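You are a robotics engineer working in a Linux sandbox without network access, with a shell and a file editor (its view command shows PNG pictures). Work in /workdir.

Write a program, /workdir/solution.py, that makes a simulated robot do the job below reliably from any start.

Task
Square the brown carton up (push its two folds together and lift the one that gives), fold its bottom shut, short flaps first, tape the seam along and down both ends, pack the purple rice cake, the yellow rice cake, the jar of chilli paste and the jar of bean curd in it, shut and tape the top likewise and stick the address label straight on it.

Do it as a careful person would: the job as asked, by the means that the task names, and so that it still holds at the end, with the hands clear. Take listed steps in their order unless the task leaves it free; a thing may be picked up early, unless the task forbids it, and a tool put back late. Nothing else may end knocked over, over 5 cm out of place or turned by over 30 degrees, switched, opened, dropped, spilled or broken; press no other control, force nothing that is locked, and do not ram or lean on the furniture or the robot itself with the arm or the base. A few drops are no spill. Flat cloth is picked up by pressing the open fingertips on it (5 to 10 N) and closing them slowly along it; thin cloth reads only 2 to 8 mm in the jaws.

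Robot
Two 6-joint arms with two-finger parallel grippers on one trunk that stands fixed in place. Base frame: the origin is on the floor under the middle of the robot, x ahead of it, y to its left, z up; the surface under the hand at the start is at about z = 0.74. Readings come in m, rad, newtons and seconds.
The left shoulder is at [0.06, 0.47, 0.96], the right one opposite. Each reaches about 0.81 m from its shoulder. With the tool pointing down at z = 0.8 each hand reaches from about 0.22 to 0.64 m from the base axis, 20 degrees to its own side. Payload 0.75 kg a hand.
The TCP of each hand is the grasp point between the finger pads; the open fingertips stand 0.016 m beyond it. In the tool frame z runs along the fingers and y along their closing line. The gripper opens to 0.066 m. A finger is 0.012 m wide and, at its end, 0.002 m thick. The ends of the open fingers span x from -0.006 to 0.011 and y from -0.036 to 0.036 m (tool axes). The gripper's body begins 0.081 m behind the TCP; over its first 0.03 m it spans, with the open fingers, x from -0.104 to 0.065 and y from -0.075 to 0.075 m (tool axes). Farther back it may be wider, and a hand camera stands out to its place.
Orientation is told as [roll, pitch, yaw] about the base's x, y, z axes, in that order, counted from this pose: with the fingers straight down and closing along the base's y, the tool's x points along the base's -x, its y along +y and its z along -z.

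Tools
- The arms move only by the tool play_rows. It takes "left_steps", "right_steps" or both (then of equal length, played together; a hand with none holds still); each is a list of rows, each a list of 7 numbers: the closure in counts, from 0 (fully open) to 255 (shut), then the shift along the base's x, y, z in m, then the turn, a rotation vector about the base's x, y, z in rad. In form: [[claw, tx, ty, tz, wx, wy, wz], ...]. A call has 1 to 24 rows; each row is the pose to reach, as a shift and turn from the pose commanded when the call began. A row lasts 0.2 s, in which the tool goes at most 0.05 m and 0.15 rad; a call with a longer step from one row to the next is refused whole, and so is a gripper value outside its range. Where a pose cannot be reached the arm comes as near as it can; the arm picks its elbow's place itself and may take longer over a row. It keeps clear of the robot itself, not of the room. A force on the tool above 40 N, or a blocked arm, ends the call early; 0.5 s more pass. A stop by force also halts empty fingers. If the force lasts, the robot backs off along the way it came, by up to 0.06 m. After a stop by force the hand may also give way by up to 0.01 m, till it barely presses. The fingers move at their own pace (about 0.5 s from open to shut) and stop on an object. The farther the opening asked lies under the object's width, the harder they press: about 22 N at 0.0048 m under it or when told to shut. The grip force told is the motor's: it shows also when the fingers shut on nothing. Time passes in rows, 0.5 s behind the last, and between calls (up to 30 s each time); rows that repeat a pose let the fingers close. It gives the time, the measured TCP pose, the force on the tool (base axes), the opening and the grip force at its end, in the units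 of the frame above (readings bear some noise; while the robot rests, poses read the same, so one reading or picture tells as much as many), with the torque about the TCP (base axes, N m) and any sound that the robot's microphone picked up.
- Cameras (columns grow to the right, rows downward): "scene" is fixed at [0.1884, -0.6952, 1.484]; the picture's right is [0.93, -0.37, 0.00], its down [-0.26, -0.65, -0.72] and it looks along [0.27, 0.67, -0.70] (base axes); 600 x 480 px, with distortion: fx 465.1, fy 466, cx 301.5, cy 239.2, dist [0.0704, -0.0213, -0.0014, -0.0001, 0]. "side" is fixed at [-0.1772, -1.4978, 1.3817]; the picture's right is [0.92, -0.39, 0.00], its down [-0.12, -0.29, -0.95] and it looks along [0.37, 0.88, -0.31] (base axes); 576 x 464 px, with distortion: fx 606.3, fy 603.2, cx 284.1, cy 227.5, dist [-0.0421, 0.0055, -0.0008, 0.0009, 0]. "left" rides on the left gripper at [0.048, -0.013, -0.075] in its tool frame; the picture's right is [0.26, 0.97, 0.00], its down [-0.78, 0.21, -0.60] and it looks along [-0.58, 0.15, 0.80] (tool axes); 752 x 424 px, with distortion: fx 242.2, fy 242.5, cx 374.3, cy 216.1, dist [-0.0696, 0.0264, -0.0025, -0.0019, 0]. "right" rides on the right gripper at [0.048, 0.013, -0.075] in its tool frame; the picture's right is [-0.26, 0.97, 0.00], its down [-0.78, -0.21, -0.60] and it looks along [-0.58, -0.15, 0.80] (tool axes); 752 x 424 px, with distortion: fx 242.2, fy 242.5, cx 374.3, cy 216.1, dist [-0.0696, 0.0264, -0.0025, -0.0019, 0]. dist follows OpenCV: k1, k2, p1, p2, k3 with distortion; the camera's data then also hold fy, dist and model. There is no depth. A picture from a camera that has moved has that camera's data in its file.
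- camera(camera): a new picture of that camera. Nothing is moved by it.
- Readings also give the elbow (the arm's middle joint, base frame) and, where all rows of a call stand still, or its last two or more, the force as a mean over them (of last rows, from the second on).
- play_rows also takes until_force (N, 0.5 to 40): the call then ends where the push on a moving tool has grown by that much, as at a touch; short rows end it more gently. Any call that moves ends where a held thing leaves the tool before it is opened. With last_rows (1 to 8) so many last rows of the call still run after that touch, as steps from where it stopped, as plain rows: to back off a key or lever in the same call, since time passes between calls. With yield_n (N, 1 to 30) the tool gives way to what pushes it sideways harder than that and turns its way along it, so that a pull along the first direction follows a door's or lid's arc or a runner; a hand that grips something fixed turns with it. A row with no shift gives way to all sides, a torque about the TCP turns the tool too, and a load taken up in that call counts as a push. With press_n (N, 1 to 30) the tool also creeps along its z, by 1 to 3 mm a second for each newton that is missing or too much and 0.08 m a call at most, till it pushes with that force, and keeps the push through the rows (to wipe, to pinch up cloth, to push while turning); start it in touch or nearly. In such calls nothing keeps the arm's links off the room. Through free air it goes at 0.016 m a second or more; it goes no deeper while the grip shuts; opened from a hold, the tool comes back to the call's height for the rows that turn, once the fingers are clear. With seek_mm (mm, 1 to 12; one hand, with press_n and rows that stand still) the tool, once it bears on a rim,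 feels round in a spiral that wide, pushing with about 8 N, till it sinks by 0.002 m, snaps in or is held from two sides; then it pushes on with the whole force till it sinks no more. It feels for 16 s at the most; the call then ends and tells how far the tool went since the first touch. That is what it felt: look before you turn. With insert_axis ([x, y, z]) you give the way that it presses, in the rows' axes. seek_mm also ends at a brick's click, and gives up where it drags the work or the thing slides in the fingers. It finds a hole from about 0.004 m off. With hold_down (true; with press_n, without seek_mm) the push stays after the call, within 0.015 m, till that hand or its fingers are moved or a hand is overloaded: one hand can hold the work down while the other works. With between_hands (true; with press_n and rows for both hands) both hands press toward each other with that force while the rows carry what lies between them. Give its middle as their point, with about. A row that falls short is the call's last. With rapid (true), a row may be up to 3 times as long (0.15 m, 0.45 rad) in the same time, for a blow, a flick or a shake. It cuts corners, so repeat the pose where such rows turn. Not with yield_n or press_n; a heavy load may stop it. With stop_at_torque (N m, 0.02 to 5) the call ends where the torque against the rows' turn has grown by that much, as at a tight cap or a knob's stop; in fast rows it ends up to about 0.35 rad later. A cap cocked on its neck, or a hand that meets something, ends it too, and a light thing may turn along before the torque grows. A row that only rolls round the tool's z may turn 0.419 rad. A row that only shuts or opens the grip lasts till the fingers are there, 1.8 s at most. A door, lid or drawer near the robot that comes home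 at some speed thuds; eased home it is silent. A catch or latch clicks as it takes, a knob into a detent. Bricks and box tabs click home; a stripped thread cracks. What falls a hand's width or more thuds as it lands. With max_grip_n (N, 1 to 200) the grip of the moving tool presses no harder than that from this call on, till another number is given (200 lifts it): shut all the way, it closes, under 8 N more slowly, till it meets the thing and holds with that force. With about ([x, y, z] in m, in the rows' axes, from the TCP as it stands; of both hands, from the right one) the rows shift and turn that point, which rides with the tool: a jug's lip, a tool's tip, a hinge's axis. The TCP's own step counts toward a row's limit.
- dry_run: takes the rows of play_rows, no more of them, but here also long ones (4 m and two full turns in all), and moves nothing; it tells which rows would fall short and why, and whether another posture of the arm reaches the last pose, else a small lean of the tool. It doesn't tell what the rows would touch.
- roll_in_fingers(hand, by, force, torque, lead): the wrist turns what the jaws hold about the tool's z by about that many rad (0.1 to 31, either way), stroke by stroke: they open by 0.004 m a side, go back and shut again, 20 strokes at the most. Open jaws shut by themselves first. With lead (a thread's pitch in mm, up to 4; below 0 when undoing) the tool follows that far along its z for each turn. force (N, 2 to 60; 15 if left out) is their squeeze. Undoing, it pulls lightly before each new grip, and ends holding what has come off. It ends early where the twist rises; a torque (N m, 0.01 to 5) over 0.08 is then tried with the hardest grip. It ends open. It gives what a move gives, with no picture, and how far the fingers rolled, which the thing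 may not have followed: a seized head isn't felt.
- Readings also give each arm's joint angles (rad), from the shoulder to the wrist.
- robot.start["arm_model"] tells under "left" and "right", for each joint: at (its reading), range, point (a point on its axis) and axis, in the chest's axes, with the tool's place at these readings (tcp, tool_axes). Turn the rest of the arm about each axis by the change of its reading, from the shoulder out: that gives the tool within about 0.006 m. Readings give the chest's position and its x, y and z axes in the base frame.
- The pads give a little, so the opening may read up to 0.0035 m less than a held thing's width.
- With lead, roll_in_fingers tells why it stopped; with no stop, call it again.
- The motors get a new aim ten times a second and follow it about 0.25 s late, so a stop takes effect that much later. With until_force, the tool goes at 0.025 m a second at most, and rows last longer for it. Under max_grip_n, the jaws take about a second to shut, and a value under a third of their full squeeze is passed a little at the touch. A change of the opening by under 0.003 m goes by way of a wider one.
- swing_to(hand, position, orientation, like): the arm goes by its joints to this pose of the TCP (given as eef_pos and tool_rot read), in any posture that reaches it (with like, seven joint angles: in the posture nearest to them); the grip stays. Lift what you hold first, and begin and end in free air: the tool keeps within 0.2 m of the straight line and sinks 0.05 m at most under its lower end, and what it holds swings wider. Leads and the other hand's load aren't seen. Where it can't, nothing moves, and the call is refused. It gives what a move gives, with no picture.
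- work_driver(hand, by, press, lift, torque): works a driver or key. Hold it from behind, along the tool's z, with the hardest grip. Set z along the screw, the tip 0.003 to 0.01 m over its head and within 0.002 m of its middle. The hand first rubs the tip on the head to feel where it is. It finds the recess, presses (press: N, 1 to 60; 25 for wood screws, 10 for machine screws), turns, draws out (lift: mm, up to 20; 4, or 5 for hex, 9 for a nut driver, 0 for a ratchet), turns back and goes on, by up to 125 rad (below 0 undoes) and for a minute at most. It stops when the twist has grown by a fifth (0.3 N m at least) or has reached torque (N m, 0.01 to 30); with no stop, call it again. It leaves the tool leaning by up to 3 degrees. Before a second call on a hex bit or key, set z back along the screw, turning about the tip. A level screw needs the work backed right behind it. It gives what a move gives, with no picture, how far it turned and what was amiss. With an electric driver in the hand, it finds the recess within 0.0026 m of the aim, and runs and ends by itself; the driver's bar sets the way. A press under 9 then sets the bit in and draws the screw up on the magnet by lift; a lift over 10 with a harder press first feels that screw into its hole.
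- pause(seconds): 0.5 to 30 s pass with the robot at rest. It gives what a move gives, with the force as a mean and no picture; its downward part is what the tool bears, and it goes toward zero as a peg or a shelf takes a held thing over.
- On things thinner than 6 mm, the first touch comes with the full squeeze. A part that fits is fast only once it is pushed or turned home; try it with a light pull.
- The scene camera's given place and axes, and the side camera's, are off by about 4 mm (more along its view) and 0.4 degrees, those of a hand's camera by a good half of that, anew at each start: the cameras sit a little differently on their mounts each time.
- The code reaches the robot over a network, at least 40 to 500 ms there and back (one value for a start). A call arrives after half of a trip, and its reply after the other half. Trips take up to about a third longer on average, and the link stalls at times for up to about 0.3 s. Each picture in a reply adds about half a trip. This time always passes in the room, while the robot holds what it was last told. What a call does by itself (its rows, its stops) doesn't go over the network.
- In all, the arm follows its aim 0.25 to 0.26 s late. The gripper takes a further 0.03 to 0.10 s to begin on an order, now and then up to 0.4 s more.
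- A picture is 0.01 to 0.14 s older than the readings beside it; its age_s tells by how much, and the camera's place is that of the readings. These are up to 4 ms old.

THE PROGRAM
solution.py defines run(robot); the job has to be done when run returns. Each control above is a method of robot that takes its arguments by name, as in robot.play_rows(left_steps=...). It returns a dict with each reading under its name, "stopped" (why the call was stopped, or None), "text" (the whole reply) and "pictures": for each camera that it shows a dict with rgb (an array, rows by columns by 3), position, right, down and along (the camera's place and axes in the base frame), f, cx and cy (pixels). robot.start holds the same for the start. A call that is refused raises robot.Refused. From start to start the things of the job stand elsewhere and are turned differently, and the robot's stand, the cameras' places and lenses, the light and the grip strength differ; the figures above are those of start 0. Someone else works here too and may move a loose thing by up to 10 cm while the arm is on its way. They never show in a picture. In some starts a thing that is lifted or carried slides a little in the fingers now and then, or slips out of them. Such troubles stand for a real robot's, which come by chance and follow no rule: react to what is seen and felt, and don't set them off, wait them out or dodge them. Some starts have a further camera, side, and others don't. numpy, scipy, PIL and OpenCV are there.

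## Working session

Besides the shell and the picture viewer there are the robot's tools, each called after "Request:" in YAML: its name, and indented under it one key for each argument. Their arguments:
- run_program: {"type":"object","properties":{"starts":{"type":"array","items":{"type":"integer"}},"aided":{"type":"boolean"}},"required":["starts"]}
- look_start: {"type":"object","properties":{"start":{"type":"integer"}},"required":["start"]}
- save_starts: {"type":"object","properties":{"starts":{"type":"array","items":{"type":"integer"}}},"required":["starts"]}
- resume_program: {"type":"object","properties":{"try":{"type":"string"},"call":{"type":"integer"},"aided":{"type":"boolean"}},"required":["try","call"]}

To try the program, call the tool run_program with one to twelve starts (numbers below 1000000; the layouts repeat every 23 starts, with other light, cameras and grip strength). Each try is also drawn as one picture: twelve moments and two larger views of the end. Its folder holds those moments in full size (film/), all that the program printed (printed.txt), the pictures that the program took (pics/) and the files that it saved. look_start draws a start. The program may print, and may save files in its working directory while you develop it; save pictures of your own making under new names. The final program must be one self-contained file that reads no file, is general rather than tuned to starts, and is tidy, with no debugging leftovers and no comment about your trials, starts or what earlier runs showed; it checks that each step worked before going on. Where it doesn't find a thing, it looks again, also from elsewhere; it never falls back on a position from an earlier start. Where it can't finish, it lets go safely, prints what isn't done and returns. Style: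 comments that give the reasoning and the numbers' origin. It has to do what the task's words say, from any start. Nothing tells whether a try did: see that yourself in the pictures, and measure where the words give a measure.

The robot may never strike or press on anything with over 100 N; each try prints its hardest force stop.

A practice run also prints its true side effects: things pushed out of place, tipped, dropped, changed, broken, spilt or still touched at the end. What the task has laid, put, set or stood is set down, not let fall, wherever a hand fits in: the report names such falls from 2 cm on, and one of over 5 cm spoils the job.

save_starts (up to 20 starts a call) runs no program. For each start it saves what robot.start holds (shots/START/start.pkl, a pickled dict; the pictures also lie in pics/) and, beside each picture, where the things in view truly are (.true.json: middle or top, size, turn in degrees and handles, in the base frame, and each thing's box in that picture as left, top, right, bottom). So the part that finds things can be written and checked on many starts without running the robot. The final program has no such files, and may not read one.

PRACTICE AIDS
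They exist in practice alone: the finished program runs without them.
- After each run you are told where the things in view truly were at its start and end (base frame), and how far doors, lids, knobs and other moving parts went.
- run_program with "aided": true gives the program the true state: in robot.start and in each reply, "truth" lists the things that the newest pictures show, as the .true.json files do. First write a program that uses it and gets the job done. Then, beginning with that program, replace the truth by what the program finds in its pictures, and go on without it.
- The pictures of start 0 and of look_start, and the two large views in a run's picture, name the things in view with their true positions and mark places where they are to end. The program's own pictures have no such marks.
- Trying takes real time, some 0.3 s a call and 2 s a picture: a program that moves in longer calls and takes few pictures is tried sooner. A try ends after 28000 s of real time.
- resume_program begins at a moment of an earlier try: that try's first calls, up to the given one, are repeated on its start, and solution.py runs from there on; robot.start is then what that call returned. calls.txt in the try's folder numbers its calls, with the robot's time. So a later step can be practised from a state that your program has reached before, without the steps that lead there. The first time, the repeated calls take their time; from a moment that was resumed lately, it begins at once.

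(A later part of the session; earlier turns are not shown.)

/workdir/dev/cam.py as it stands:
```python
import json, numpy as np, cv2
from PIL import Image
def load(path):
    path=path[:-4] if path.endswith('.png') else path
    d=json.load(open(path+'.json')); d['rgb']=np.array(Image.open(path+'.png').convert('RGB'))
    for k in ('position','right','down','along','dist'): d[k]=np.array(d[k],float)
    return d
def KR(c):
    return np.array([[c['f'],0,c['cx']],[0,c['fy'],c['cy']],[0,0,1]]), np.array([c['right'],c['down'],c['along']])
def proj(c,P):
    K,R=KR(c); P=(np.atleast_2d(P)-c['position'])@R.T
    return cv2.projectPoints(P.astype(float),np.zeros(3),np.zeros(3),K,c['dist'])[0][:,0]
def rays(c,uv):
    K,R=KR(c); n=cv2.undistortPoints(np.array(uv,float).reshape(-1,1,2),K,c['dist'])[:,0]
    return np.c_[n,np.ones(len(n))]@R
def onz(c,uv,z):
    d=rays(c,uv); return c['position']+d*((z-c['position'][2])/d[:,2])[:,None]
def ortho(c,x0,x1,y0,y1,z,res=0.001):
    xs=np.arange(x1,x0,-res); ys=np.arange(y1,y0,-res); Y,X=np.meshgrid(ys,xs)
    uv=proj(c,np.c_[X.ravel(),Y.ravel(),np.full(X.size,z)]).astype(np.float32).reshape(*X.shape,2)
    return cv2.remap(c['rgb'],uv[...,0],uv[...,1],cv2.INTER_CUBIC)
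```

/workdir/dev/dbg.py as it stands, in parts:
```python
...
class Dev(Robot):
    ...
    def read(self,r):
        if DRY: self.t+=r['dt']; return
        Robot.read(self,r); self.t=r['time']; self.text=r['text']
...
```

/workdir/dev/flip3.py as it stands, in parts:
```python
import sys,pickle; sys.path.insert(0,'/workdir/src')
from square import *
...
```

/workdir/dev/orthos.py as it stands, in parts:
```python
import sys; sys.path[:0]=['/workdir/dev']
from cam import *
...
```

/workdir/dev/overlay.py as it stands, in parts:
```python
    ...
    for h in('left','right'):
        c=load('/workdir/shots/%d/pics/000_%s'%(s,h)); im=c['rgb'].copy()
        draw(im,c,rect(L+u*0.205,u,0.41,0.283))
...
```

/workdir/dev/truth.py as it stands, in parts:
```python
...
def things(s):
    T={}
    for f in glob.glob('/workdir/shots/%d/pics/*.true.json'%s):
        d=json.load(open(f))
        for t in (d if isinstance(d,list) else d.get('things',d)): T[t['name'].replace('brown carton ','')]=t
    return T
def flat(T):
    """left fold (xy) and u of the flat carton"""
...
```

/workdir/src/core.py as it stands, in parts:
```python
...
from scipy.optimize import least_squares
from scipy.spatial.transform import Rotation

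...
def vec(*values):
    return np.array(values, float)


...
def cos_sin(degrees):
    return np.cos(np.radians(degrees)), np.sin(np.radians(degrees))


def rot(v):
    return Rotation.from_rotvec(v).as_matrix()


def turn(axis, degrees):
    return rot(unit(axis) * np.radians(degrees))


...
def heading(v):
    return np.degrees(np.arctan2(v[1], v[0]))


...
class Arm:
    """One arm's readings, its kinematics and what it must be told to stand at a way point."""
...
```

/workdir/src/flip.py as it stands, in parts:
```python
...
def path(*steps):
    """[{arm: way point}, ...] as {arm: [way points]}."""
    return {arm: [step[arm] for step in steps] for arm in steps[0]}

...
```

View /workdir/pics/t.png

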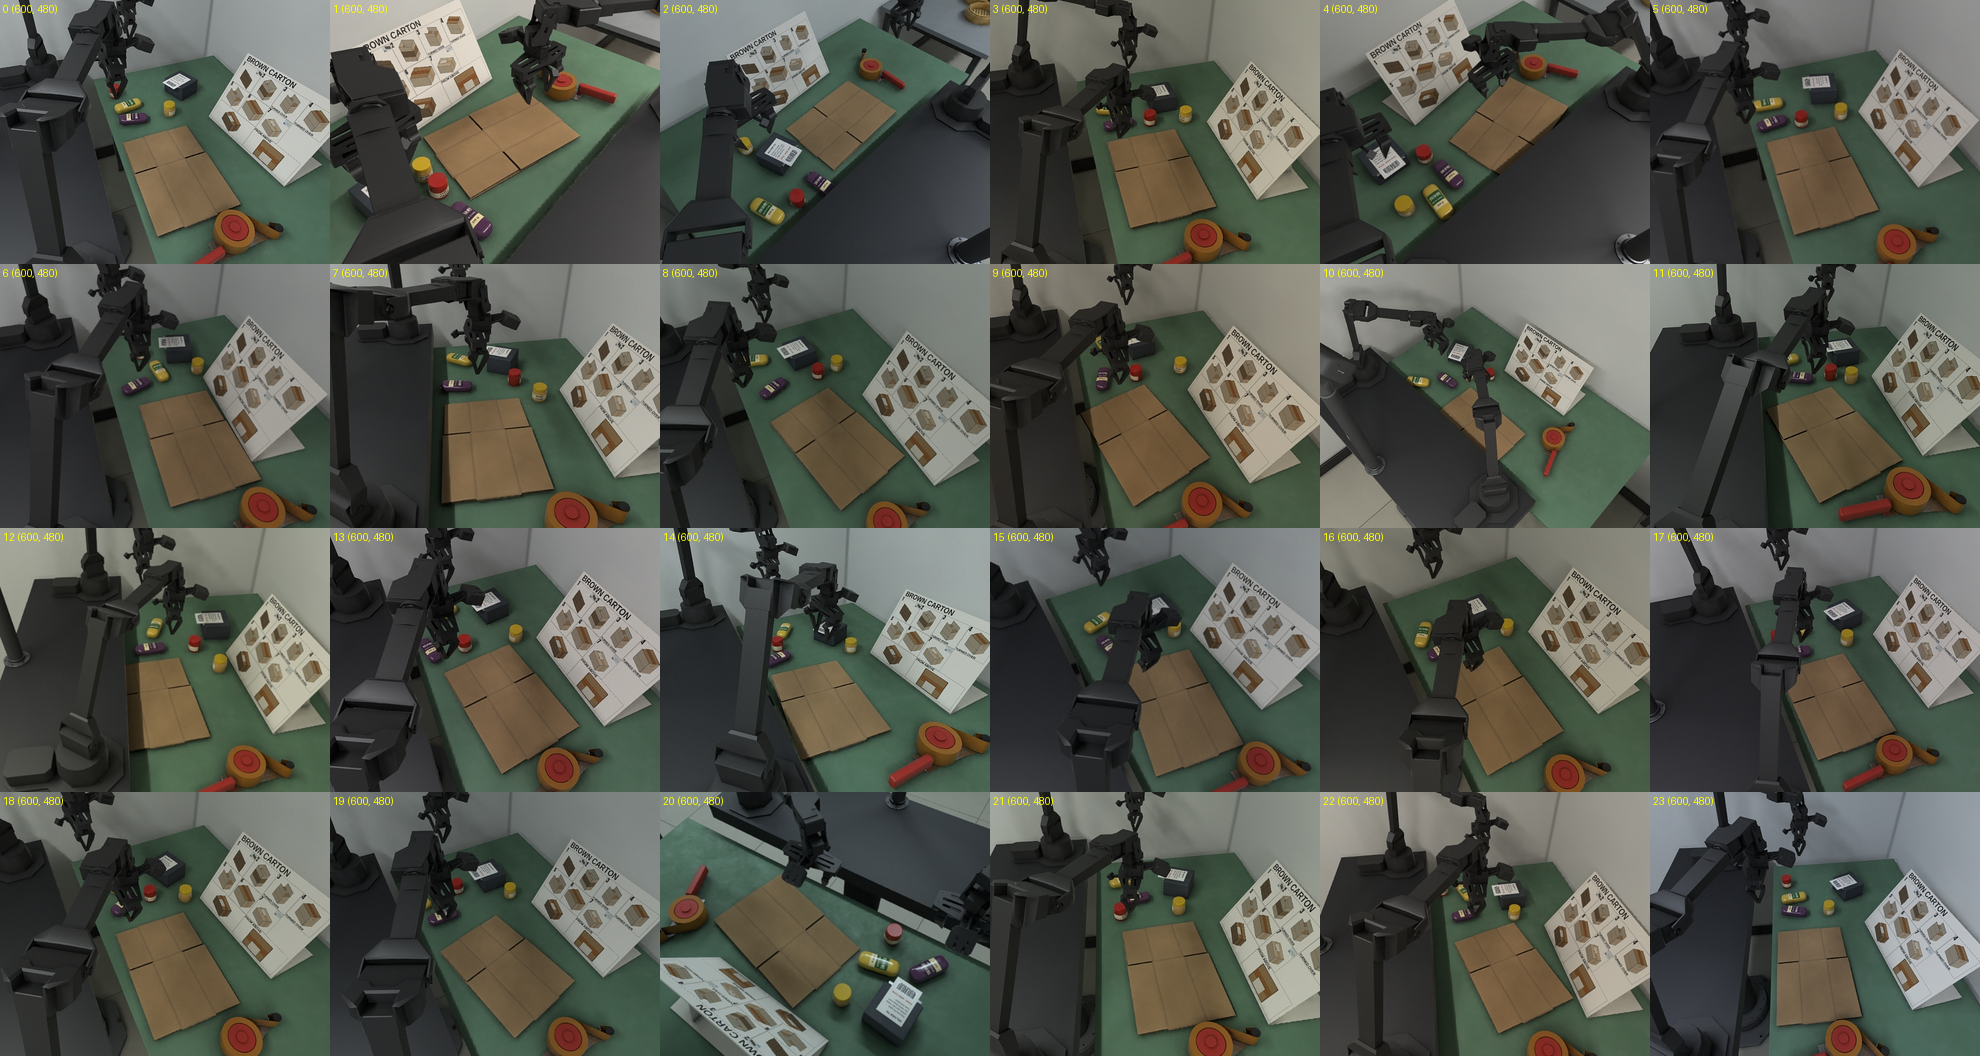

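```bash
cd /workdir; cat > dev/chroma.py <<'E'
import sys,json,glob; sys.path[:0]=['/workdir/dev','/workdir/src']
from cam import *; from core import *; from truth import *
from PIL import Image
# scatter of log chroma, per picture, shifted by the table's mode
def chroma(rgb):
    L=np.log(cv2.GaussianBlur(rgb.astype(np.float32),(0,0),0.8)+4); return L[...,0]-L[...,1],L[...,2]-L[...,1],L.max(2)
W=np.full((700,1400,3),255,np.uint8); modes=[]
acc=[np.zeros((700,700,4)),np.zeros((700,700,4))]
for s in range(26):
    for k,h in enumerate(('scene','left','right')):
        c=load('/workdir/shots/%d/pics/000_%s'%(s,h)); a,b,l=chroma(c['rgb'])
        g=(a<-0.2)&(b>a+0.03)&(l>3.6); m=(np.median(a[g]),np.median(b[g])); modes.append((*m,np.exp(np.median(l[g]))))
        n=(np.abs(a-m[0]-0.45)<0.15)&(np.abs(b-m[1]-0.25)<0.2)&(l>4.6)
        if s<8: print(s,h,np.round(modes[-1],2),'neutral',np.round([np.median(a[n]),np.median(b[n])],2))
        ga,gb=np.gradient(a),np.gradient(b); flat=(np.hypot(*ga)+np.hypot(*gb)<0.05)&(l>3.3)
        x=np.clip(((a-m[0])*260+100).astype(int),0,699); y=np.clip((200-(b-m[1])*260+100).astype(int),0,699)
        np.add.at(acc[min(k,1)],(y[flat],x[flat]),np.c_[c['rgb'][flat],np.ones(flat.sum())])
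for k in (0,1):
    A=acc[k]; ok=A[...,3]>=3; W[:,700*k:700*k+700][ok]=np.clip(A[ok][:,:3]/A[ok][:,3:]*1.3,0,255)
    for t in np.arange(-2,3,0.25):
        cv2.line(W,(int(700*k+100+t*260),0),(int(700*k+100+t*260),8),(0,0,0)) if 0<=100+t*260<700 else 0
        if 0<=100+t*260<700: cv2.putText(W,'%.2f'%t,(int(700*k+85+t*260),20),0,0.35,(0,0,0))
        cv2.putText(W,'%.2f'%t,(700*k,int(304-t*260)),0,0.35,(0,0,0))
Image.fromarray(W).save('pics/t.png'); M=np.array(modes); print(M.min(0),M.max(0),M.std(0))
E
python3 dev/chroma.py
```

```text
0 scene [ -0.29  -0.18 104.34] neutral [ 0.04 -0.11]
0 left [ -0.27  -0.17 111.91] neutral [ 0.06 -0.09]
0 right [ -0.31  -0.15 116.58] neutral [ 0.02 -0.07]
1 scene [ -0.25  -0.21 105.71] neutral [ 0.08 -0.11]
1 left [ -0.25  -0.21 115.48] neutral [ 0.12 -0.05]
1 right [nan nan nan] neutral [nan nan]
2 scene [-0.31 -0.16 85.23] neutral [ 0.02 -0.08]
2 left [-0.29 -0.16 84.31] neutral [ 0.04 -0.04]
2 right [-0.24 -0.19 94.47] neutral [ 0.08 -0.12]
3 scene [nan nan nan] neutral [nan nan]
3 left [nan nan nan] neutral [nan nan]
3 right [-0.28 -0.24 97.89] neutral [ 0.06 -0.14]
4 scene [-0.25 -0.21 88.14] neutral [ 0.08 -0.13]
4 left [-0.28 -0.2  81.09] neutral [ 0.07 -0.07]
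4 right [-0.26 -0.22 93.9 ] neutral [ 0.08 -0.14]
5 scene [-0.25 -0.19 85.54] neutral [ 0.09 -0.11]
5 left [-0.58 -0.54 88.79] neutral [-0.21 -0.22]
5 right [ -0.24  -0.2  102.81] neutral [ 0.1  -0.11]
6 scene [-0.27 -0.2  83.46] neutral [ 0.07 -0.11]
6 left [-0.26 -0.2  95.76] neutral [ 0.07 -0.1 ]
6 right [ -0.26  -0.18 103.14] neutral [ 0.07 -0.1 ]
7 scene [-0.27 -0.22 90.13] neutral [ 0.07 -0.15]
7 left [-0.24 -0.21 83.61] neutral [ 0.1  -0.09]
7 right [-0.31 -0.18 99.19] neutral [ 0.01 -0.11]
[nan nan nan] [nan nan nan] [nan nan nan]
numpy/_core/fromnumeric.py:3860: RuntimeWarning: Mean of empty slice.
  return _methods._mean(a, axis=axis, dtype=dtype,
numpy/_core/_methods.py:144: RuntimeWarning: invalid value encountered in divide
  ret = ret.dtype.type(ret / rcount)
/workdir/dev/chroma.py:16: RuntimeWarning: invalid value encountered in cast
  x=np.clip(((a-m[0])*260+100).astype(int),0,699); y=np.clip((200-(b-m[1])*260+100).astype(int),0,699)
```

View /workdir/pics/t.png

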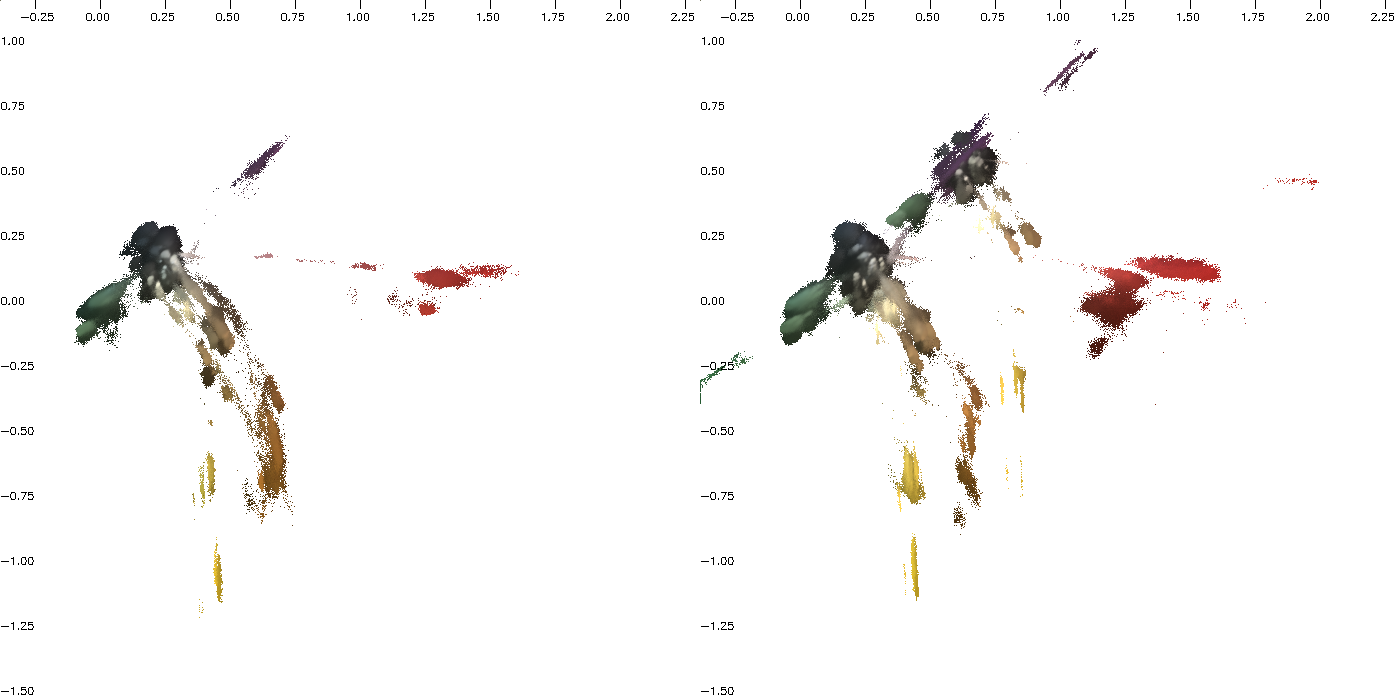

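```bash
cd /workdir; python3 - <<'E'
s=open('dev/chroma.py').read()
i=s.index("        g=(a<-0.2)"); j=s.index("        ga,gb=")
s=s[:i]+"""        m=(0,0)
        for r in (0.2,0.12,0.08):
            n=(np.hypot(a-m[0],b-m[1])<r)&(l>3.6); m=(np.median(a[n]),np.median(b[n]))
        modes.append((*m,n.mean())); m=(m[0]-0.25,m[1]-0.0)
"""+s[j:]
s=s.replace("'%.2f'%t,(int","'%.2f'%(t-0.25),(int")
open('dev/chroma.py','w').write(s)
E
python3 dev/chroma.py
```

```text
[-0.09495497 -0.13679254  0.173716  ] [0.08946848 0.06150961 0.6853125 ] [0.03734212 0.04866542 0.1230123 ]
```

View /workdir/pics/t.png

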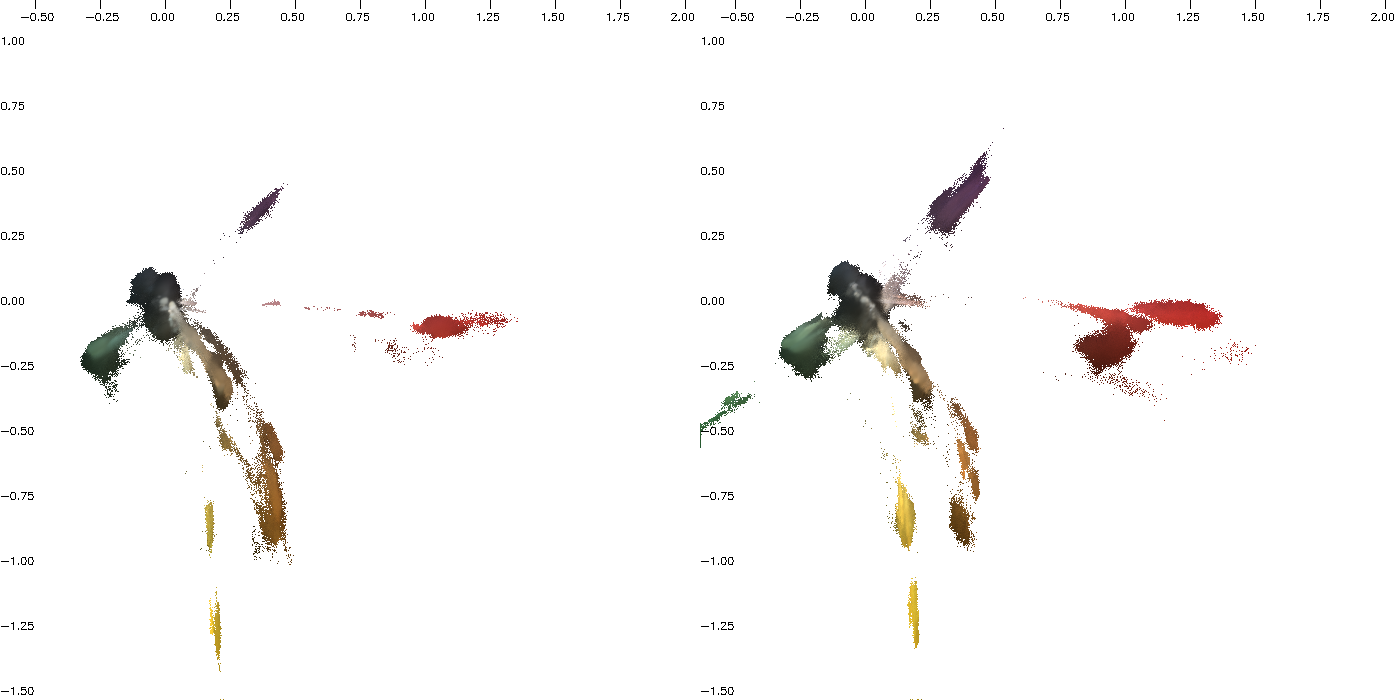

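```bash
cd /workdir; sed -i 's/^from scipy.spatial.transform/from scipy.spatial import ConvexHull\nfrom scipy.spatial.transform/' src/core.py
cat > src/sight.py <<'E'
from core import *

# ---------------------------------------------------------------- pictures

DARK, LIGHT, GREEN, BROWN, CREAM, ORANGE, YELLOW, RED, PURPLE, PRINT = range(10)
# Typical (log red/green, log blue/green) of each surface once the greys are balanced.
SHADES = [(LIGHT, 0, 0), (LIGHT, 0.08, 0.08), (GREEN, -0.23, -0.17), (BROWN, 0.2, -0.25), (BROWN, 0.23, -0.42),
          (CREAM, 0.04, -0.21), (ORANGE, 0.42, -0.55), (ORANGE, 0.39, -0.85), (YELLOW, 0.14, -0.78),
          (YELLOW, 0.19, -1.2), (RED, 0.75, -0.08), (RED, 1.1, -0.2), (PURPLE, 0.33, 0.33), (PRINT, -0.55, -0.45)]


def chroma(rgb):
    light = np.log(cv2.GaussianBlur(rgb.astype(np.float32), (0, 0), 0.8) + 4)
    return light[..., [0, 2]] - light[..., [1]], light[..., 1]


def colour_cast(rgb):
    """The chroma of the picture's greys: walls, the robot and its fingers."""
    shade, light = chroma(rgb)
    shade, cast = shade[light > 3.6], np.zeros(2)
    for radius in (0.2, 0.12, 0.08):
        cast = np.median(shade[np.linalg.norm(shade - cast, axis=1) < radius], axis=0)
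    return cast


def grow(mask, pixels):
    """The mask widened, or with a negative count narrowed, by so many pixels."""
    disc = cv2.getStructuringElement(cv2.MORPH_ELLIPSE, (2 * abs(pixels) + 1,) * 2)
    return (cv2.dilate if pixels > 0 else cv2.erode)(mask.astype(np.uint8), disc) > 0


def blobs(mask, least):
    """The mask's connected pieces of at least so many pixels, the largest first."""
    count, labels, stats, _ = cv2.connectedComponentsWithStats(mask.astype(np.uint8))
    return [labels == k for k in 1 + np.argsort(-stats[1:, 4]) if stats[k, 4] >= least]


class View:
    """A picture with its camera and the colour class of each pixel."""

    def __init__(self, picture, cast, arm=None):
        self.rgb, self.arm = picture["rgb"], arm
        self.position = vec(*picture["position"])
        self.axes = np.array([picture["right"], picture["down"], picture["along"]], float)
        self.lens = vec([picture["f"], 0, picture["cx"]], [0, picture.get("fy", picture["f"]), picture["cy"]], [0, 0, 1])
        self.dist = vec(*picture.get("dist", (0,) * 5))
        self.f = picture["f"]
        self.pivot = arm.p if arm else self.position
        shade, self.light = chroma(self.rgb)
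        self.shade = shade - cast.astype(np.float32)
        gaps = [(self.shade[..., 0] - a) ** 2 + (self.shade[..., 1] - b) ** 2 for _, a, b in SHADES]
        self.colour = np.array([name for name, _, _ in SHADES])[np.argmin(gaps, axis=0)]
        self.colour[(self.light < 3.1) & (self.colour != RED) | (self.light < 4.5) & (self.colour == LIGHT)] = DARK

    def shows(self, *colours):
        return np.isin(self.colour, colours)

    def rays(self, pixels):
        flat = cv2.undistortPoints(np.array(pixels, float).reshape(-1, 1, 2), self.lens, self.dist)[:, 0]
        rays = np.column_stack([flat, np.ones(len(flat))]) @ self.axes
        return rays / np.linalg.norm(rays, axis=1, keepdims=True)

    def on_level(self, pixels, z):
        rays = self.rays(pixels)
        return self.position + rays * ((z - self.position[2]) / np.minimum(rays[:, 2], -1e-3))[:, None]

    def project(self, points):
        """The pixels of the points; those behind the camera or far to its side land outside the picture."""
        local = (np.reshape(points, (-1, 3)) - self.position) @ self.axes.T
        x, y = (local[:, :2] / np.maximum(local[:, 2:], 1e-6)).T
        r2 = np.minimum(x * x + y * y, 4.0)
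        k1, k2, p1, p2, _ = self.dist
        scale = 1 + k1 * r2 + k2 * r2 * r2
        flat = np.column_stack([x * scale + 2 * p1 * x * y + p2 * (r2 + 2 * x * x),
                                y * scale + 2 * p2 * x * y + p1 * (r2 + 2 * y * y)])
        return np.where(r2[:, None] < 4.0, flat * np.diag(self.lens)[:2] + self.lens[:2, 2], -1e4)

    def sample(self, image, points, outside=0):
        """The image's values at the points."""
        x, y = np.round(self.project(points)).astype(int).T
        inside = (x >= 0) & (y >= 0) & (x < image.shape[1]) & (y < image.shape[0])
        values = np.full((len(x), *image.shape[2:]), outside, image.dtype)
        values[inside] = image[y[inside], x[inside]]
        return values.reshape(np.shape(points)[:-1] + image.shape[2:])

    def corrected(self, error):
        """The same picture with its camera turned about the pivot and shifted."""
        view, R = copy.copy(self), rot(error[:3])
        view.position, view.axes = self.pivot + error[3:] + R @ (self.position - self.pivot), self.axes @ R.T
        return view

    def outside(self, parts, rays):
        """By how many pixels each ray passes outside the convex parts; negative inside."""
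        distance = np.full(len(rays), np.inf)
        for points in parts:
            faces = ConvexHull(np.vstack([points - self.position, np.zeros(3)])).equations
            sides = faces[np.abs(faces[:, 3]) < 1e-9, :3]
            if len(sides):
                distance = np.minimum(distance, (rays @ sides.T).max(axis=1))
        return np.minimum(distance, 1) * self.f

    def silhouette(self, parts, margin=0):
        """The pixels that the parts cover, widened by a margin in pixels."""
        height, width = self.colour.shape
        grid = np.stack(np.meshgrid(np.arange(1.5, width, 4), np.arange(1.5, height, 4)), axis=-1)
        distance = self.outside(parts, self.rays(grid)).reshape(grid.shape[:2])
        return cv2.resize(distance, None, fx=4, fy=4)[:height, :width] < margin

    def outline(self, mask, behind=(GREEN,), count=240):
        """Pixels along the mask's border, and which of them border on what can only lie behind the thing."""
        contours, _ = cv2.findContours(mask.astype(np.uint8), cv2.RETR_EXTERNAL, cv2.CHAIN_APPROX_NONE)
        pixels = np.vstack([contour[:, 0] for contour in contours] + [np.zeros((0, 2), int)])
        pixels = pixels[::len(pixels) // count + 1]
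        return self, pixels, grow(grow(self.shows(*behind) & ~mask, -1), 3)[pixels[:, 1], pixels[:, 0]]


class Fit:
    """A model laid over its outlines in one or more pictures.

    shape(*values) gives the model as convex point sets. The values begin at `guess` and are expected
    within `spread` of it. Each camera's pose error is an unknown too, within what the task states."""

    def __init__(self, shape, guess, spread, outlines, trusted=None):
        outlines = [outline for outline in outlines if len(outline[1]) > 8]
        mounts = list(dict.fromkeys(view.arm or view for view, _, _ in outlines))
        scale = np.concatenate([spread] + [
            [0.05] * 3 + [0.0005 if mount is trusted else 0.004] * 2 + [0.004] if isinstance(mount, Arm)
            else [0.005] * 3 + [0.005] * 3 for mount in mounts])
        size = len(guess)
        rays = [view.rays(pixels) for view, pixels, _ in outlines]

        def misses(x):
            parts, errors = shape(*(guess + x[:size] * scale[:size])), (x * scale)[size:].reshape(-1, 6)
            gaps = []
            for (view, _, sure), ray in zip(outlines, rays):
                error = errors[mounts.index(view.arm or view)]
                # Border pixels lie half a pixel inside; a border on what may hide the thing only has to be within it.
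                gap = view.corrected(error).outside(parts, ray @ rot(error[:3]).T) + 0.5
                gaps.append(np.where(sure, gap, np.maximum(gap, 0)))
            return np.concatenate(gaps + [np.zeros(0)])

        def cost(x, tolerance):
            gap = misses(x) / tolerance
            return np.concatenate([0.6 * np.sign(gap) * np.sqrt(np.log1p(gap * gap)), x])

        x = np.zeros(len(scale))
        for tolerance in (12, 4, 1.5):
            x = least_squares(cost, x, args=(tolerance,), diff_step=None, max_nfev=15, ftol=1e-3).x
        self.values = guess + x[:size] * scale[:size]
        self.parts = shape(*self.values)
        self.errors = dict(zip(mounts, (x * scale)[size:].reshape(-1, 6)))
        sure = np.concatenate([outline[2] for outline in outlines] + [np.zeros(0, bool)])
        self.support = int((np.abs(misses(x))[sure] < 2.5).sum())
        self.agreement = self.support / max(sure.sum(), 1)


# ---------------------------------------------------------------- shapes

def box(centre, axes, size):
    signs = np.array(list(itertools.product((-0.5, 0.5), repeat=3)))
    return centre + (signs * size) @ np.transpose(axes)


def drum(centre, axes, rings):
    """A round body about the third axis, from its (height, radius) rings."""
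    c, s = cos_sin(np.arange(0, 360, 15))
    return centre + np.vstack([np.column_stack([c * r, s * r, 0 * c + h]) for h, r in rings]) @ np.transpose(axes)
E
sed -i '1i import copy\nimport itertools\n' src/core.py
cat > dev/vis.py <<'E'
import sys,json,glob,pickle; sys.path[:0]=['/workdir/dev','/workdir/src']
from sight import *; from truth import things,flat
import cam
from PIL import Image
np.set_printoptions(precision=3,suppress=True,linewidth=200)
PAL=np.array([[0,0,0],[255,255,255],[0,140,0],[150,100,50],[255,240,170],[255,120,0],[255,255,0],[255,0,0],[160,0,200],[0,255,200]],np.uint8)
def start_views(s):
    st=pickle.load(open('/workdir/shots/%d/start.pkl'%s,'rb')); V={}
    for k,p in st['pictures'].items(): V[k]=View(p,colour_cast(p['rgb']),Arm(k,st) if k in('left','right') else None)
    return V
def run_view(path,cast=None):
    p=cam.load(path); name=path.split('_')[-1].split('.')[0]; arm=None
    if name in('left','right'):
        st=pickle.load(open('/workdir/shots/0/start.pkl','rb')); arm=ARMS.setdefault(name,Arm(name,st)); c=st['pictures'][name]
        A0=np.array([c['right'],c['down'],c['along']]); a0=Arm(name,st); A=np.array([p['right'],p['down'],p['along']])
        arm.R=A.T@A0@a0.R; arm.p=p['position']+A.T@A0@(a0.p-c['position'])
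    return View(p,colour_cast(p['rgb']) if cast is None else cast,arm)
ARMS={}
def draw(view,parts=None,outline=None,classes=False,error=None):
    im=PAL[view.colour] if classes else (255*(view.rgb/255)**0.75).astype(np.uint8)
    if parts is not None:
        m=(view if error is None else view.corrected(error)).silhouette(parts); im[m&~grow(m,-1)]=(0,255,255)
    if outline is not None:
        for (x,y),s in zip(*outline[1:]): im[y,x]=(255,0,255) if s else (0,0,255)
    return im
def sheet(ims,c=3,s=1,o='/workdir/pics/t.png'):
    ims=[cv2.resize(i,None,fx=s,fy=s,interpolation=cv2.INTER_AREA if s<1 else cv2.INTER_NEAREST) for i in ims]
    h=max(i.shape[0] for i in ims); w=max(i.shape[1] for i in ims); r=-(-len(ims)//c); W=np.zeros((h*r,w*c,3),np.uint8)
    for k,i in enumerate(ims): W[k//c*h:k//c*h+i.shape[0],k%c*w:k%c*w+i.shape[1]]=i
    Image.fromarray(W).save(o); print(W.shape)
E
python3 - <<'E'
import sys; sys.path.insert(0,'dev')
from vis import *
ims=[]
for s in (1,3,15):
    V=start_views(s); ims+=[draw(V[k],classes=True) for k in('scene','left','right')]
sheet(ims,3,0.7)
E
```

```text
(1008, 1578, 3)
```

View /workdir/pics/t.png

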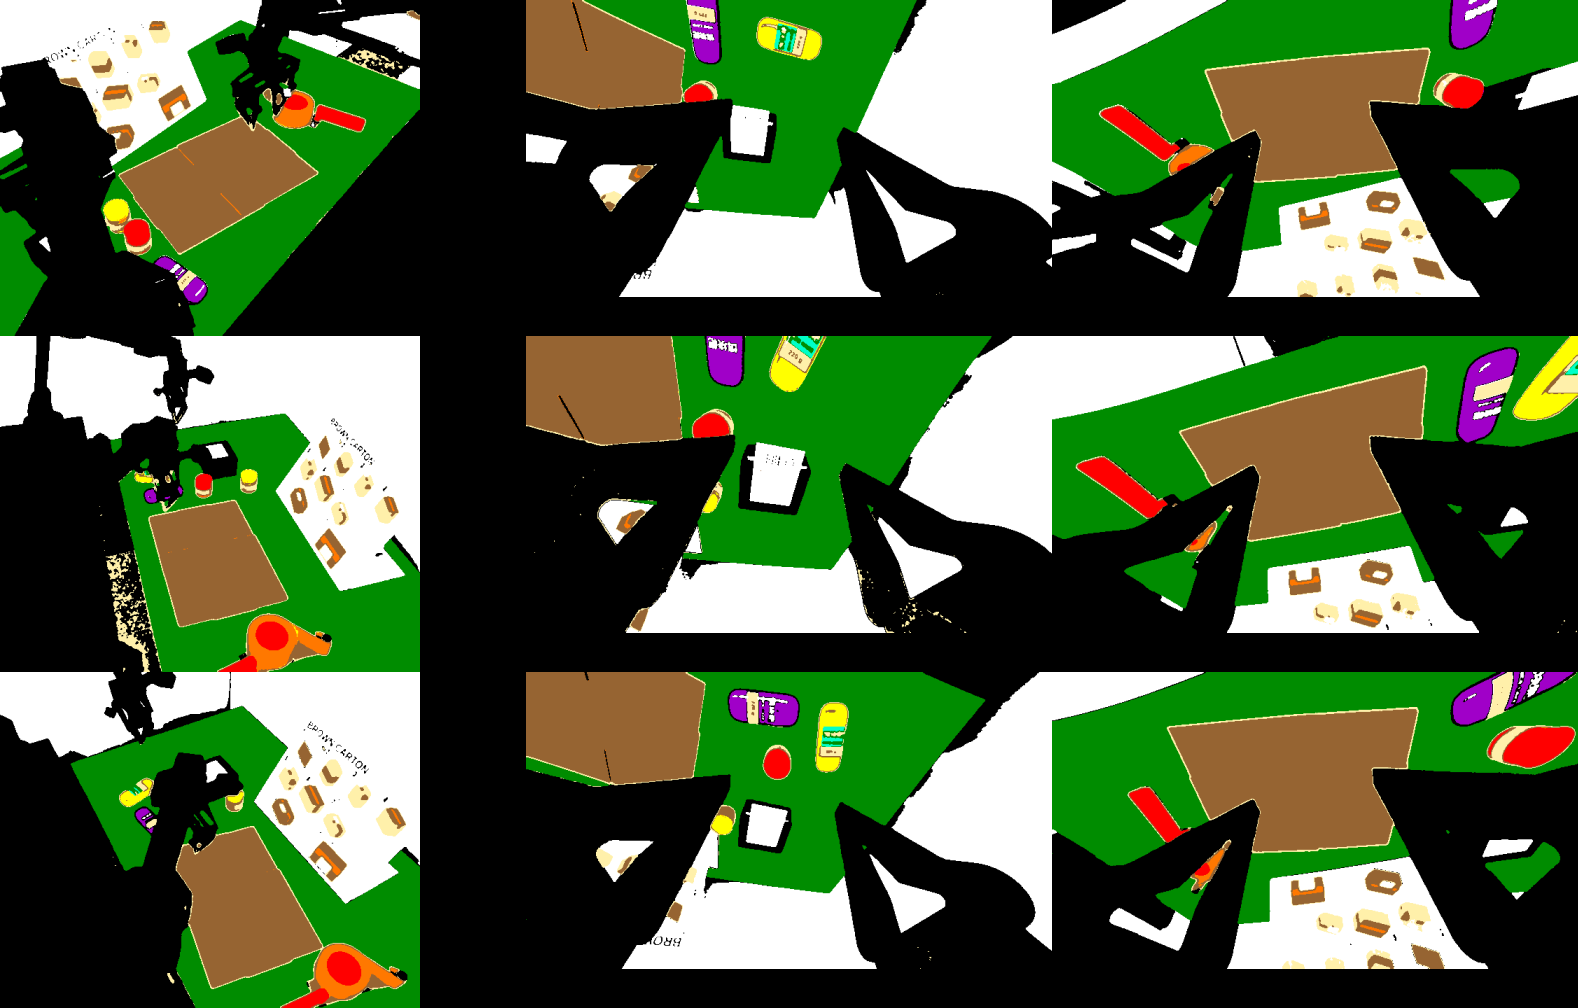

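```bash
cd /workdir; sed -i 's/ray @ rot(error\[:3\]).T) + 0.5/ray @ rot(error[:3]).T) + 1.0/; s/Border pixels lie half a pixel inside/Border pixels lie a pixel inside/' src/sight.py
cat > dev/t_flat.py <<'E'
from vis import *
import time
def shape(x,y,yaw): return [box(vec(x,y,0.744),turn(Z,yaw),(0.413,0.283,0.008))]
for s in range(26):
    V=start_views(s); L,u=flat(things(s)); t=np.r_[L+u*0.205,heading(u)]
    def ol(v):
        m=grow(grow(v.shows(BROWN),2),-2); sil=v.silhouette(shape(*t),10); return v.outline(max(blobs(m,50),key=lambda b:(b&sil).sum()))
    t0=time.time(); f=Fit(shape,t+[0.02,-0.02,5],[0.1,0.1,30],[ol(V['scene'])]); out='%2d scene %s %.2f %.1fs'%(s,((f.values-t)*[1e3,1e3,1]).round(1),f.agreement,time.time()-t0)
    for h in ('right',):
        f=Fit(shape,t,[1e-4,1e-4,0.01],[ol(V[h])]); e=list(f.errors.values())[0]; out+=' | %s rot %s shift %s %d %.2f'%(h,np.degrees(e[:3]).round(1),(e[3:]*1e3).round(0),f.support,f.agreement)
    f=Fit(shape,t+[0.02,-0.02,5],[0.1,0.1,30],[ol(v) for k,v in V.items() if k!='side']); out+=' | all %s'%((f.values-t)*[1e3,1e3,1]).round(1)+' left %s'%np.degrees(f.errors.get(V['left'].arm,np.zeros(3))[:3]).round(1)
    print(out)
E
cd dev; python3 t_flat.py
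```

```text
 0 scene [ 3.9 -7.2 -0. ] 0.55 0.1s | right rot [ 0.3  1.4 -1.3] shift [ 1. -1. -1.] 11 1.00 | all [-0.5 -1.6  0.2] left [0.1 0.8 0.3]
 1 scene [0.9 5.7 0.7] 1.00 0.1s | right rot [ 2.5  1.2 -4.3] shift [ 1. -0. -2.] 0 0.00 | all [-1.3  5.8  1.1] left [-0.5  0.2 -0.8]
 2 scene [ 6.2 -1.1  0.5] 1.00 0.1s | right rot [-0.4  2.7 -1.6] shift [-1. -1. -1.] 31 0.91 | all [8.8 1.9 0.6] left [-1.6  1.5  0. ]
 3 scene [-2.   7.5  0.5] 0.97 0.0s | right rot [3.  3.4 1.5] shift [ 2.  0. -3.] 0 0.00 | all [-1.9  2.3  0.5] left [ 2.4  0.8 -0.6]
 4 scene [-3.6  4.2  0.7] 1.00 0.0s | right rot [-1.3 -3.  -0.2] shift [ 1. -1. -1.] 10 0.91 | all [-7.6  4.6  0.9] left [ 0.2  2.3 -4.1]
 5 scene [-4.5 -0.4  0.3] 0.96 0.0s | right rot [1.1 0.1 1.6] shift [-1.  1.  2.] 20 0.87 | all [-1.  -1.7  0.3] left [-1.1 -2.4 -2.6]
 6 scene [-1.3  3.1  0.6] 0.91 0.0s | right rot [ 1.4  2.2 -3.3] shift [ 0. -0. -1.] 1 1.00 | all [-0.9  2.1  0.6] left [ 1.3 -0.  -0.1]
 7 scene [-2.5  5.1  0.4] 0.91 0.0s | right rot [ 3.  -0.2 -0. ] shift [1. 1. 1.] 22 0.96 | all [-4.   0.1  0.6] left [ 3.3 -1.3  0.1]
 8 scene [ 0.6  5.3 -0.1] 0.97 0.0s | right rot [5.6 1.2 0.8] shift [-1.  2.  1.] 21 1.00 | all [ 3.6 -0.5 -0.1] left [-0.8  1.3  1.8]
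 9 scene [-3.1  0.5  0.5] 1.00 0.0s | right rot [ 1.4 -0.7  2.1] shift [ 3.  0. -5.] 16 1.00 | all [-3.4  1.6  0.2] left [-2.3  3.9  1.9]
10 scene [-7.4  3.5 -2. ] 1.00 0.1s | right rot [0.7 0.7 0.4] shift [-0.  0.  1.] 14 0.88 | all [-6.8  5.4 -0. ] left [0.2 0.7 0.9]
11 scene [-1.  10.1  0.3] 1.00 0.0s | right rot [1.8 1.7 1.6] shift [ 0. -1. -4.] 5 1.00 | all [0.2 8.1 0.3] left [ 0.4  0.  -1.3]
12 scene [-5.7  7.6  0.8] 0.93 0.1s | right rot [-0.2 -0.8 -2.1] shift [ 2. -1.  0.] 24 1.00 | all [-6.2  4.2  0.7] left [1.5 1.9 2.8]
13 scene [   7.7 -105.     1.1] 0.39 0.1s | right rot [-0.6  0.9  4.3] shift [2. 1. 0.] 16 1.00 | all [-7.2 -9.7  0.6] left [-0.2 -0.2 -0.4]
14 scene [ 4.9 10.8  0.7] 0.97 0.0s | right rot [5.  2.  0.9] shift [-1.  2. -1.] 8 1.00 | all [6.3 1.7 0.7] left [ 4.2 -1.1 -2.4]
15 scene [-18.  -68.3   1.5] 0.39 0.1s | right rot [0.9 2.  0.8] shift [ 4. -2. -5.] 2 1.00 | all [-8.1 -0.7  0.9] left [ 0.5 -0.7  0.2]
16 scene [4.6 0.1 0.5] 1.00 0.0s | right rot [-1.2 -1.6 -1.2] shift [ 3. -0. -0.] 11 0.92 | all [-1.   0.5  0.7] left [-0.3  1.8 -3.1]
17 scene [  3.2 -82.1   2.2] 0.58 0.1s | right rot [0.9 0.3 3.6] shift [ 1.  0. -1.] 2 1.00 | all [-2.1 -3.7  0.9] left [1.5 0.6 0.6]
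18 scene [-6.3  4.8  0.7] 1.00 0.0s | right rot [ 0.6  0.6 -0.5] shift [ 1. -0.  1.] 15 1.00 | all [-7.7  1.8  0.7] left [ 2.1 -0.8  1.4]
19 scene [-0.2  7.2  0.4] 0.99 0.0s | right rot [ 0.5 -1.3  0.6] shift [1. 3. 3.] 36 1.00 | all [-3.8 -0.1  0.6] left [1.2 1.8 0.6]
20 scene [-5.7  1.3 -0.3] 1.00 0.0s | right rot [-1.1 -0.7  3.6] shift [ 2. -1.  1.] 8 1.00 | all [-6.  -0.6 -0.4] left [ 2.5 -0.2  1. ]
21 scene [  1.2 -15.    0.8] 0.66 0.1s | right rot [-0.9  1.3 -3.8] shift [ 1. -0.  0.] 8 1.00 | all [-0.3 -4.3  0.8] left [-0.1  0.8 -0.5]
22 scene [-6.1 -4.6  0.5] 0.96 0.0s | right rot [ 2.7  0.3 -1. ] shift [1. 2. 1.] 13 1.00 | all [-7.5 -7.1  0.6] left [-2.1  1.8  3.7]
23 scene [ 3.8 -7.5  0.3] 0.51 0.1s | right rot [ 0.3  1.5 -1.2] shift [ 3. -1. -1.] 19 1.00 | all [-1.7 -1.1  0.4] left [-0.2  1.5 -0.3]
24 scene [-7.7  4.3 -0. ] 0.88 0.1s | right rot [ 2.4  1.1 -3.7] shift [ 1. -0. -1.] 0 0.00 | all [-6.8 13.8  0.1] left [-3.5  5.8 -6.8]
25 scene [-0.7  1.8  0.5] 1.00 0.1s | right rot [-0.9  1.7 -1.9] shift [-1. -1. -1.] 18 0.86 | all [ 1.7 12.   0.5] left [-0.6  1.4  0.3]
```

```bash
cd /workdir; python3 - <<'E'
s=open('src/sight.py').read()
i=s.index("    def outline("); j=s.index("class Fit")
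s=s[:i]+'''    def outline(self, mask, behind=(GREEN,), count=240):
        """Pixels along the mask's border, and which of them border on what can only lie behind the thing."""
        to_mask, to_ground = (cv2.distanceTransform((~region).astype(np.uint8), cv2.DIST_L2, 5)
                              for region in (mask, grow(grow(self.shows(*behind) & ~mask, -1), 1)))
        # Blur leaves a fringe of mixed colour; the true edge runs along its middle.
        fringe = to_mask + to_ground < 6.5
        contours, _ = cv2.findContours((mask | fringe & (to_mask < to_ground)).astype(np.uint8),
                                       cv2.RETR_EXTERNAL, cv2.CHAIN_APPROX_NONE)
        pixels = np.vstack([contour[:, 0] for contour in contours] + [np.zeros((0, 2), int)])
        pixels = pixels[::len(pixels) // count + 1]
        return self, pixels, to_ground[pixels[:, 1], pixels[:, 0]] < 3.5


'''+s[j:]
s=s.replace('ray @ rot(error[:3]).T) + 1.0','ray @ rot(error[:3]).T) + 0.6').replace('lie a pixel inside','lie half a pixel inside')
open('src/sight.py','w').write(s)
s=open('dev/t_flat.py').read()
s=s.replace("m=grow(grow(v.shows(BROWN),2),-2)","m=grow(grow(grow(grow(v.shows(BROWN),-2),2),2),-2)")
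open('dev/t_flat.py','w').write(s)
E
cd dev; python3 t_flat.py
```

```text
 0 scene [ 4.1 13.8 -0.1] 0.97 0.1s | right rot [ 0.2  1.7 -1.4] shift [ 2. -0.  2.] 140 1.00 | all [-2.5  9.6  0.3] left [1.4 0.6 0.5]
 1 scene [2.5 4.6 0.7] 1.00 0.1s | right rot [ 3.1  1.4 -4.5] shift [ 2. -3.  1.] 141 1.00 | all [0.5 5.3 0.8] left [ 2.8  1.5 -2.7]
 2 scene [ 5.9 -1.3  0.6] 1.00 0.1s | right rot [-0.3  2.9 -2.1] shift [-1. -1. -1.] 87 0.92 | all [9.8 2.2 0.7] left [-1.6  1.4  0.3]
 3 scene [-2.7 14.4  0.4] 0.99 0.1s | right rot [3.8 3.9 1.5] shift [ 3. -3.  2.] 150 1.00 | all [-3.5  8.7  0.4] left [ 3.6  0.5 -0.4]
 4 scene [ 0.2 -0.2  0.7] 1.00 0.1s | right rot [-1.  -3.7 -1.6] shift [ 3. -2.  4.] 97 0.92 | all [-4.8  2.   1.1] left [ 0.   1.9 -4. ]
 5 scene [-4.5  8.6  0.2] 0.97 0.1s | right rot [1.3 0.2 2.3] shift [-4.  1.  7.] 130 1.00 | all [2.6 4.4 0.1] left [ 0.  -3.  -2.6]
 6 scene [-1.1 10.6  0.4] 0.98 0.1s | right rot [ 1.5  2.2 -3.9] shift [-0.  2.  4.] 127 1.00 | all [1.4 3.3 0.5] left [1.3 1.3 0.7]
 7 scene [-2.6 14.7 -0. ] 0.96 0.1s | right rot [ 3.3 -0.2 -0.5] shift [ 2. -0.  3.] 104 1.00 | all [-4.5  8.8  0.1] left [ 4.6 -2.  -0.1]
 8 scene [ 0.2  8.1 -0.2] 0.99 0.1s | right rot [5.2 0.9 1.2] shift [-7.  3.  5.] 159 0.99 | all [ 7.2  0.9 -0.3] left [-0.7  1.6  2. ]
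 9 scene [-3.8  5.5  0.2] 1.00 0.1s | right rot [ 1.6 -0.6  2.1] shift [ 4. -1. -3.] 111 0.99 | all [-6.6  4.5  0.2] left [-0.1  1.1 -1. ]
10 scene [-2.9  3.  -1. ] 1.00 0.0s | right rot [0.8 0.5 0.6] shift [-1.  0.  3.] 117 1.00 | all [-0.8  4.1 -0. ] left [ 0.2 -0.5  1.1]
11 scene [-1.4 12.6  0. ] 1.00 0.1s | right rot [1.7 2.  1.6] shift [ 2. -1. -0.] 113 0.97 | all [-3.7  6.9  0.1] left [ 0.3  0.4 -1.5]
12 scene [-2.8 18.1  0.4] 0.99 0.1s | right rot [ 0.  -0.6 -1.9] shift [2. 0. 3.] 109 0.98 | all [-2.6  6.3  0.4] left [1.6 1.1 2.5]
13 scene [-7.4 10.3  0.8] 0.96 0.1s | right rot [-0.5  1.1  4.5] shift [ 3. -1.  3.] 143 1.00 | all [-5.8  6.5  0.7] left [ 2.4 -1.4  1.1]
14 scene [ 6.1 16.7  0.4] 0.99 0.1s | right rot [5.1 2.  1.7] shift [-2.  1.  1.] 113 0.95 | all [7.9 6.7 0.4] left [ 5.2 -1.3 -2.9]
15 scene [ 0.3 20.9  0.2] 1.00 0.1s | right rot [1.3 2.2 0.9] shift [ 5. -4. -1.] 159 1.00 | all [-2.5 10.8  0.3] left [ 1.8 -2.2  0.6]
16 scene [5.  2.7 0.3] 0.92 0.1s | right rot [-0.7 -1.2 -2. ] shift [ 6. -2.  3.] 135 1.00 | all [-3.3  3.4  0.6] left [ 0.1  2.6 -2.2]
17 scene [ 5.3 18.7  0.6] 1.00 0.1s | right rot [1.2 0.9 3.7] shift [ 4. -1.  4.] 177 1.00 | all [-4.9 11.5  0.9] left [ 3.6 -0.4  0.4]
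18 scene [-6.4  8.6  0.4] 1.00 0.1s | right rot [ 1.1  0.7 -0.4] shift [ 1. -2.  4.] 187 1.00 | all [-3.2  6.2  0.4] left [ 2.8 -1.   2.1]
19 scene [-0.5  9.7  0.4] 1.00 0.1s | right rot [ 0.7 -1.4  0.5] shift [1. 2. 5.] 135 1.00 | all [-3.2  3.6  0.6] left [1.9 1.1 0.3]
20 scene [-6.9 -1.7 -0.4] 0.99 0.1s | right rot [-1.  -0.2  3.7] shift [ 3. -3.  4.] 166 1.00 | all [-4.9  0.9 -0.6] left [3.2 1.1 0.6]
21 scene [-0.5  4.9  0.6] 0.99 0.1s | right rot [-0.4  1.5 -4. ] shift [ 1. -2.  6.] 133 1.00 | all [-2.   5.4  0.8] left [ 1.3  0.1 -0.3]
22 scene [-8.   0.7  0.6] 0.98 0.1s | right rot [ 2.9  0.7 -1.2] shift [3. 1. 5.] 150 1.00 | all [-8.8  1.3  0.7] left [-0.4  2.6  4.6]
23 scene [ 4.1 14.8  0.1] 1.00 0.1s | right rot [ 0.6  1.6 -1.2] shift [ 3. -1.  0.] 141 1.00 | all [-3.6 12.3  0.4] left [ 2.   0.5 -0.1]
24 scene [-6.7 10.  -0.1] 0.92 0.1s | right rot [ 3.3  1.2 -4.3] shift [-0. -1.  4.] 148 1.00 | all [-1.   5.8 -0. ] left [ 2.8  0.1 -4.7]
25 scene [-1.  -0.2  0.2] 1.00 0.1s | right rot [-0.8  1.7 -2.1] shift [-1. -1. -1.] 70 0.91 | all [2.3 4.9 0.3] left [-1.4  1.4  0. ]
```

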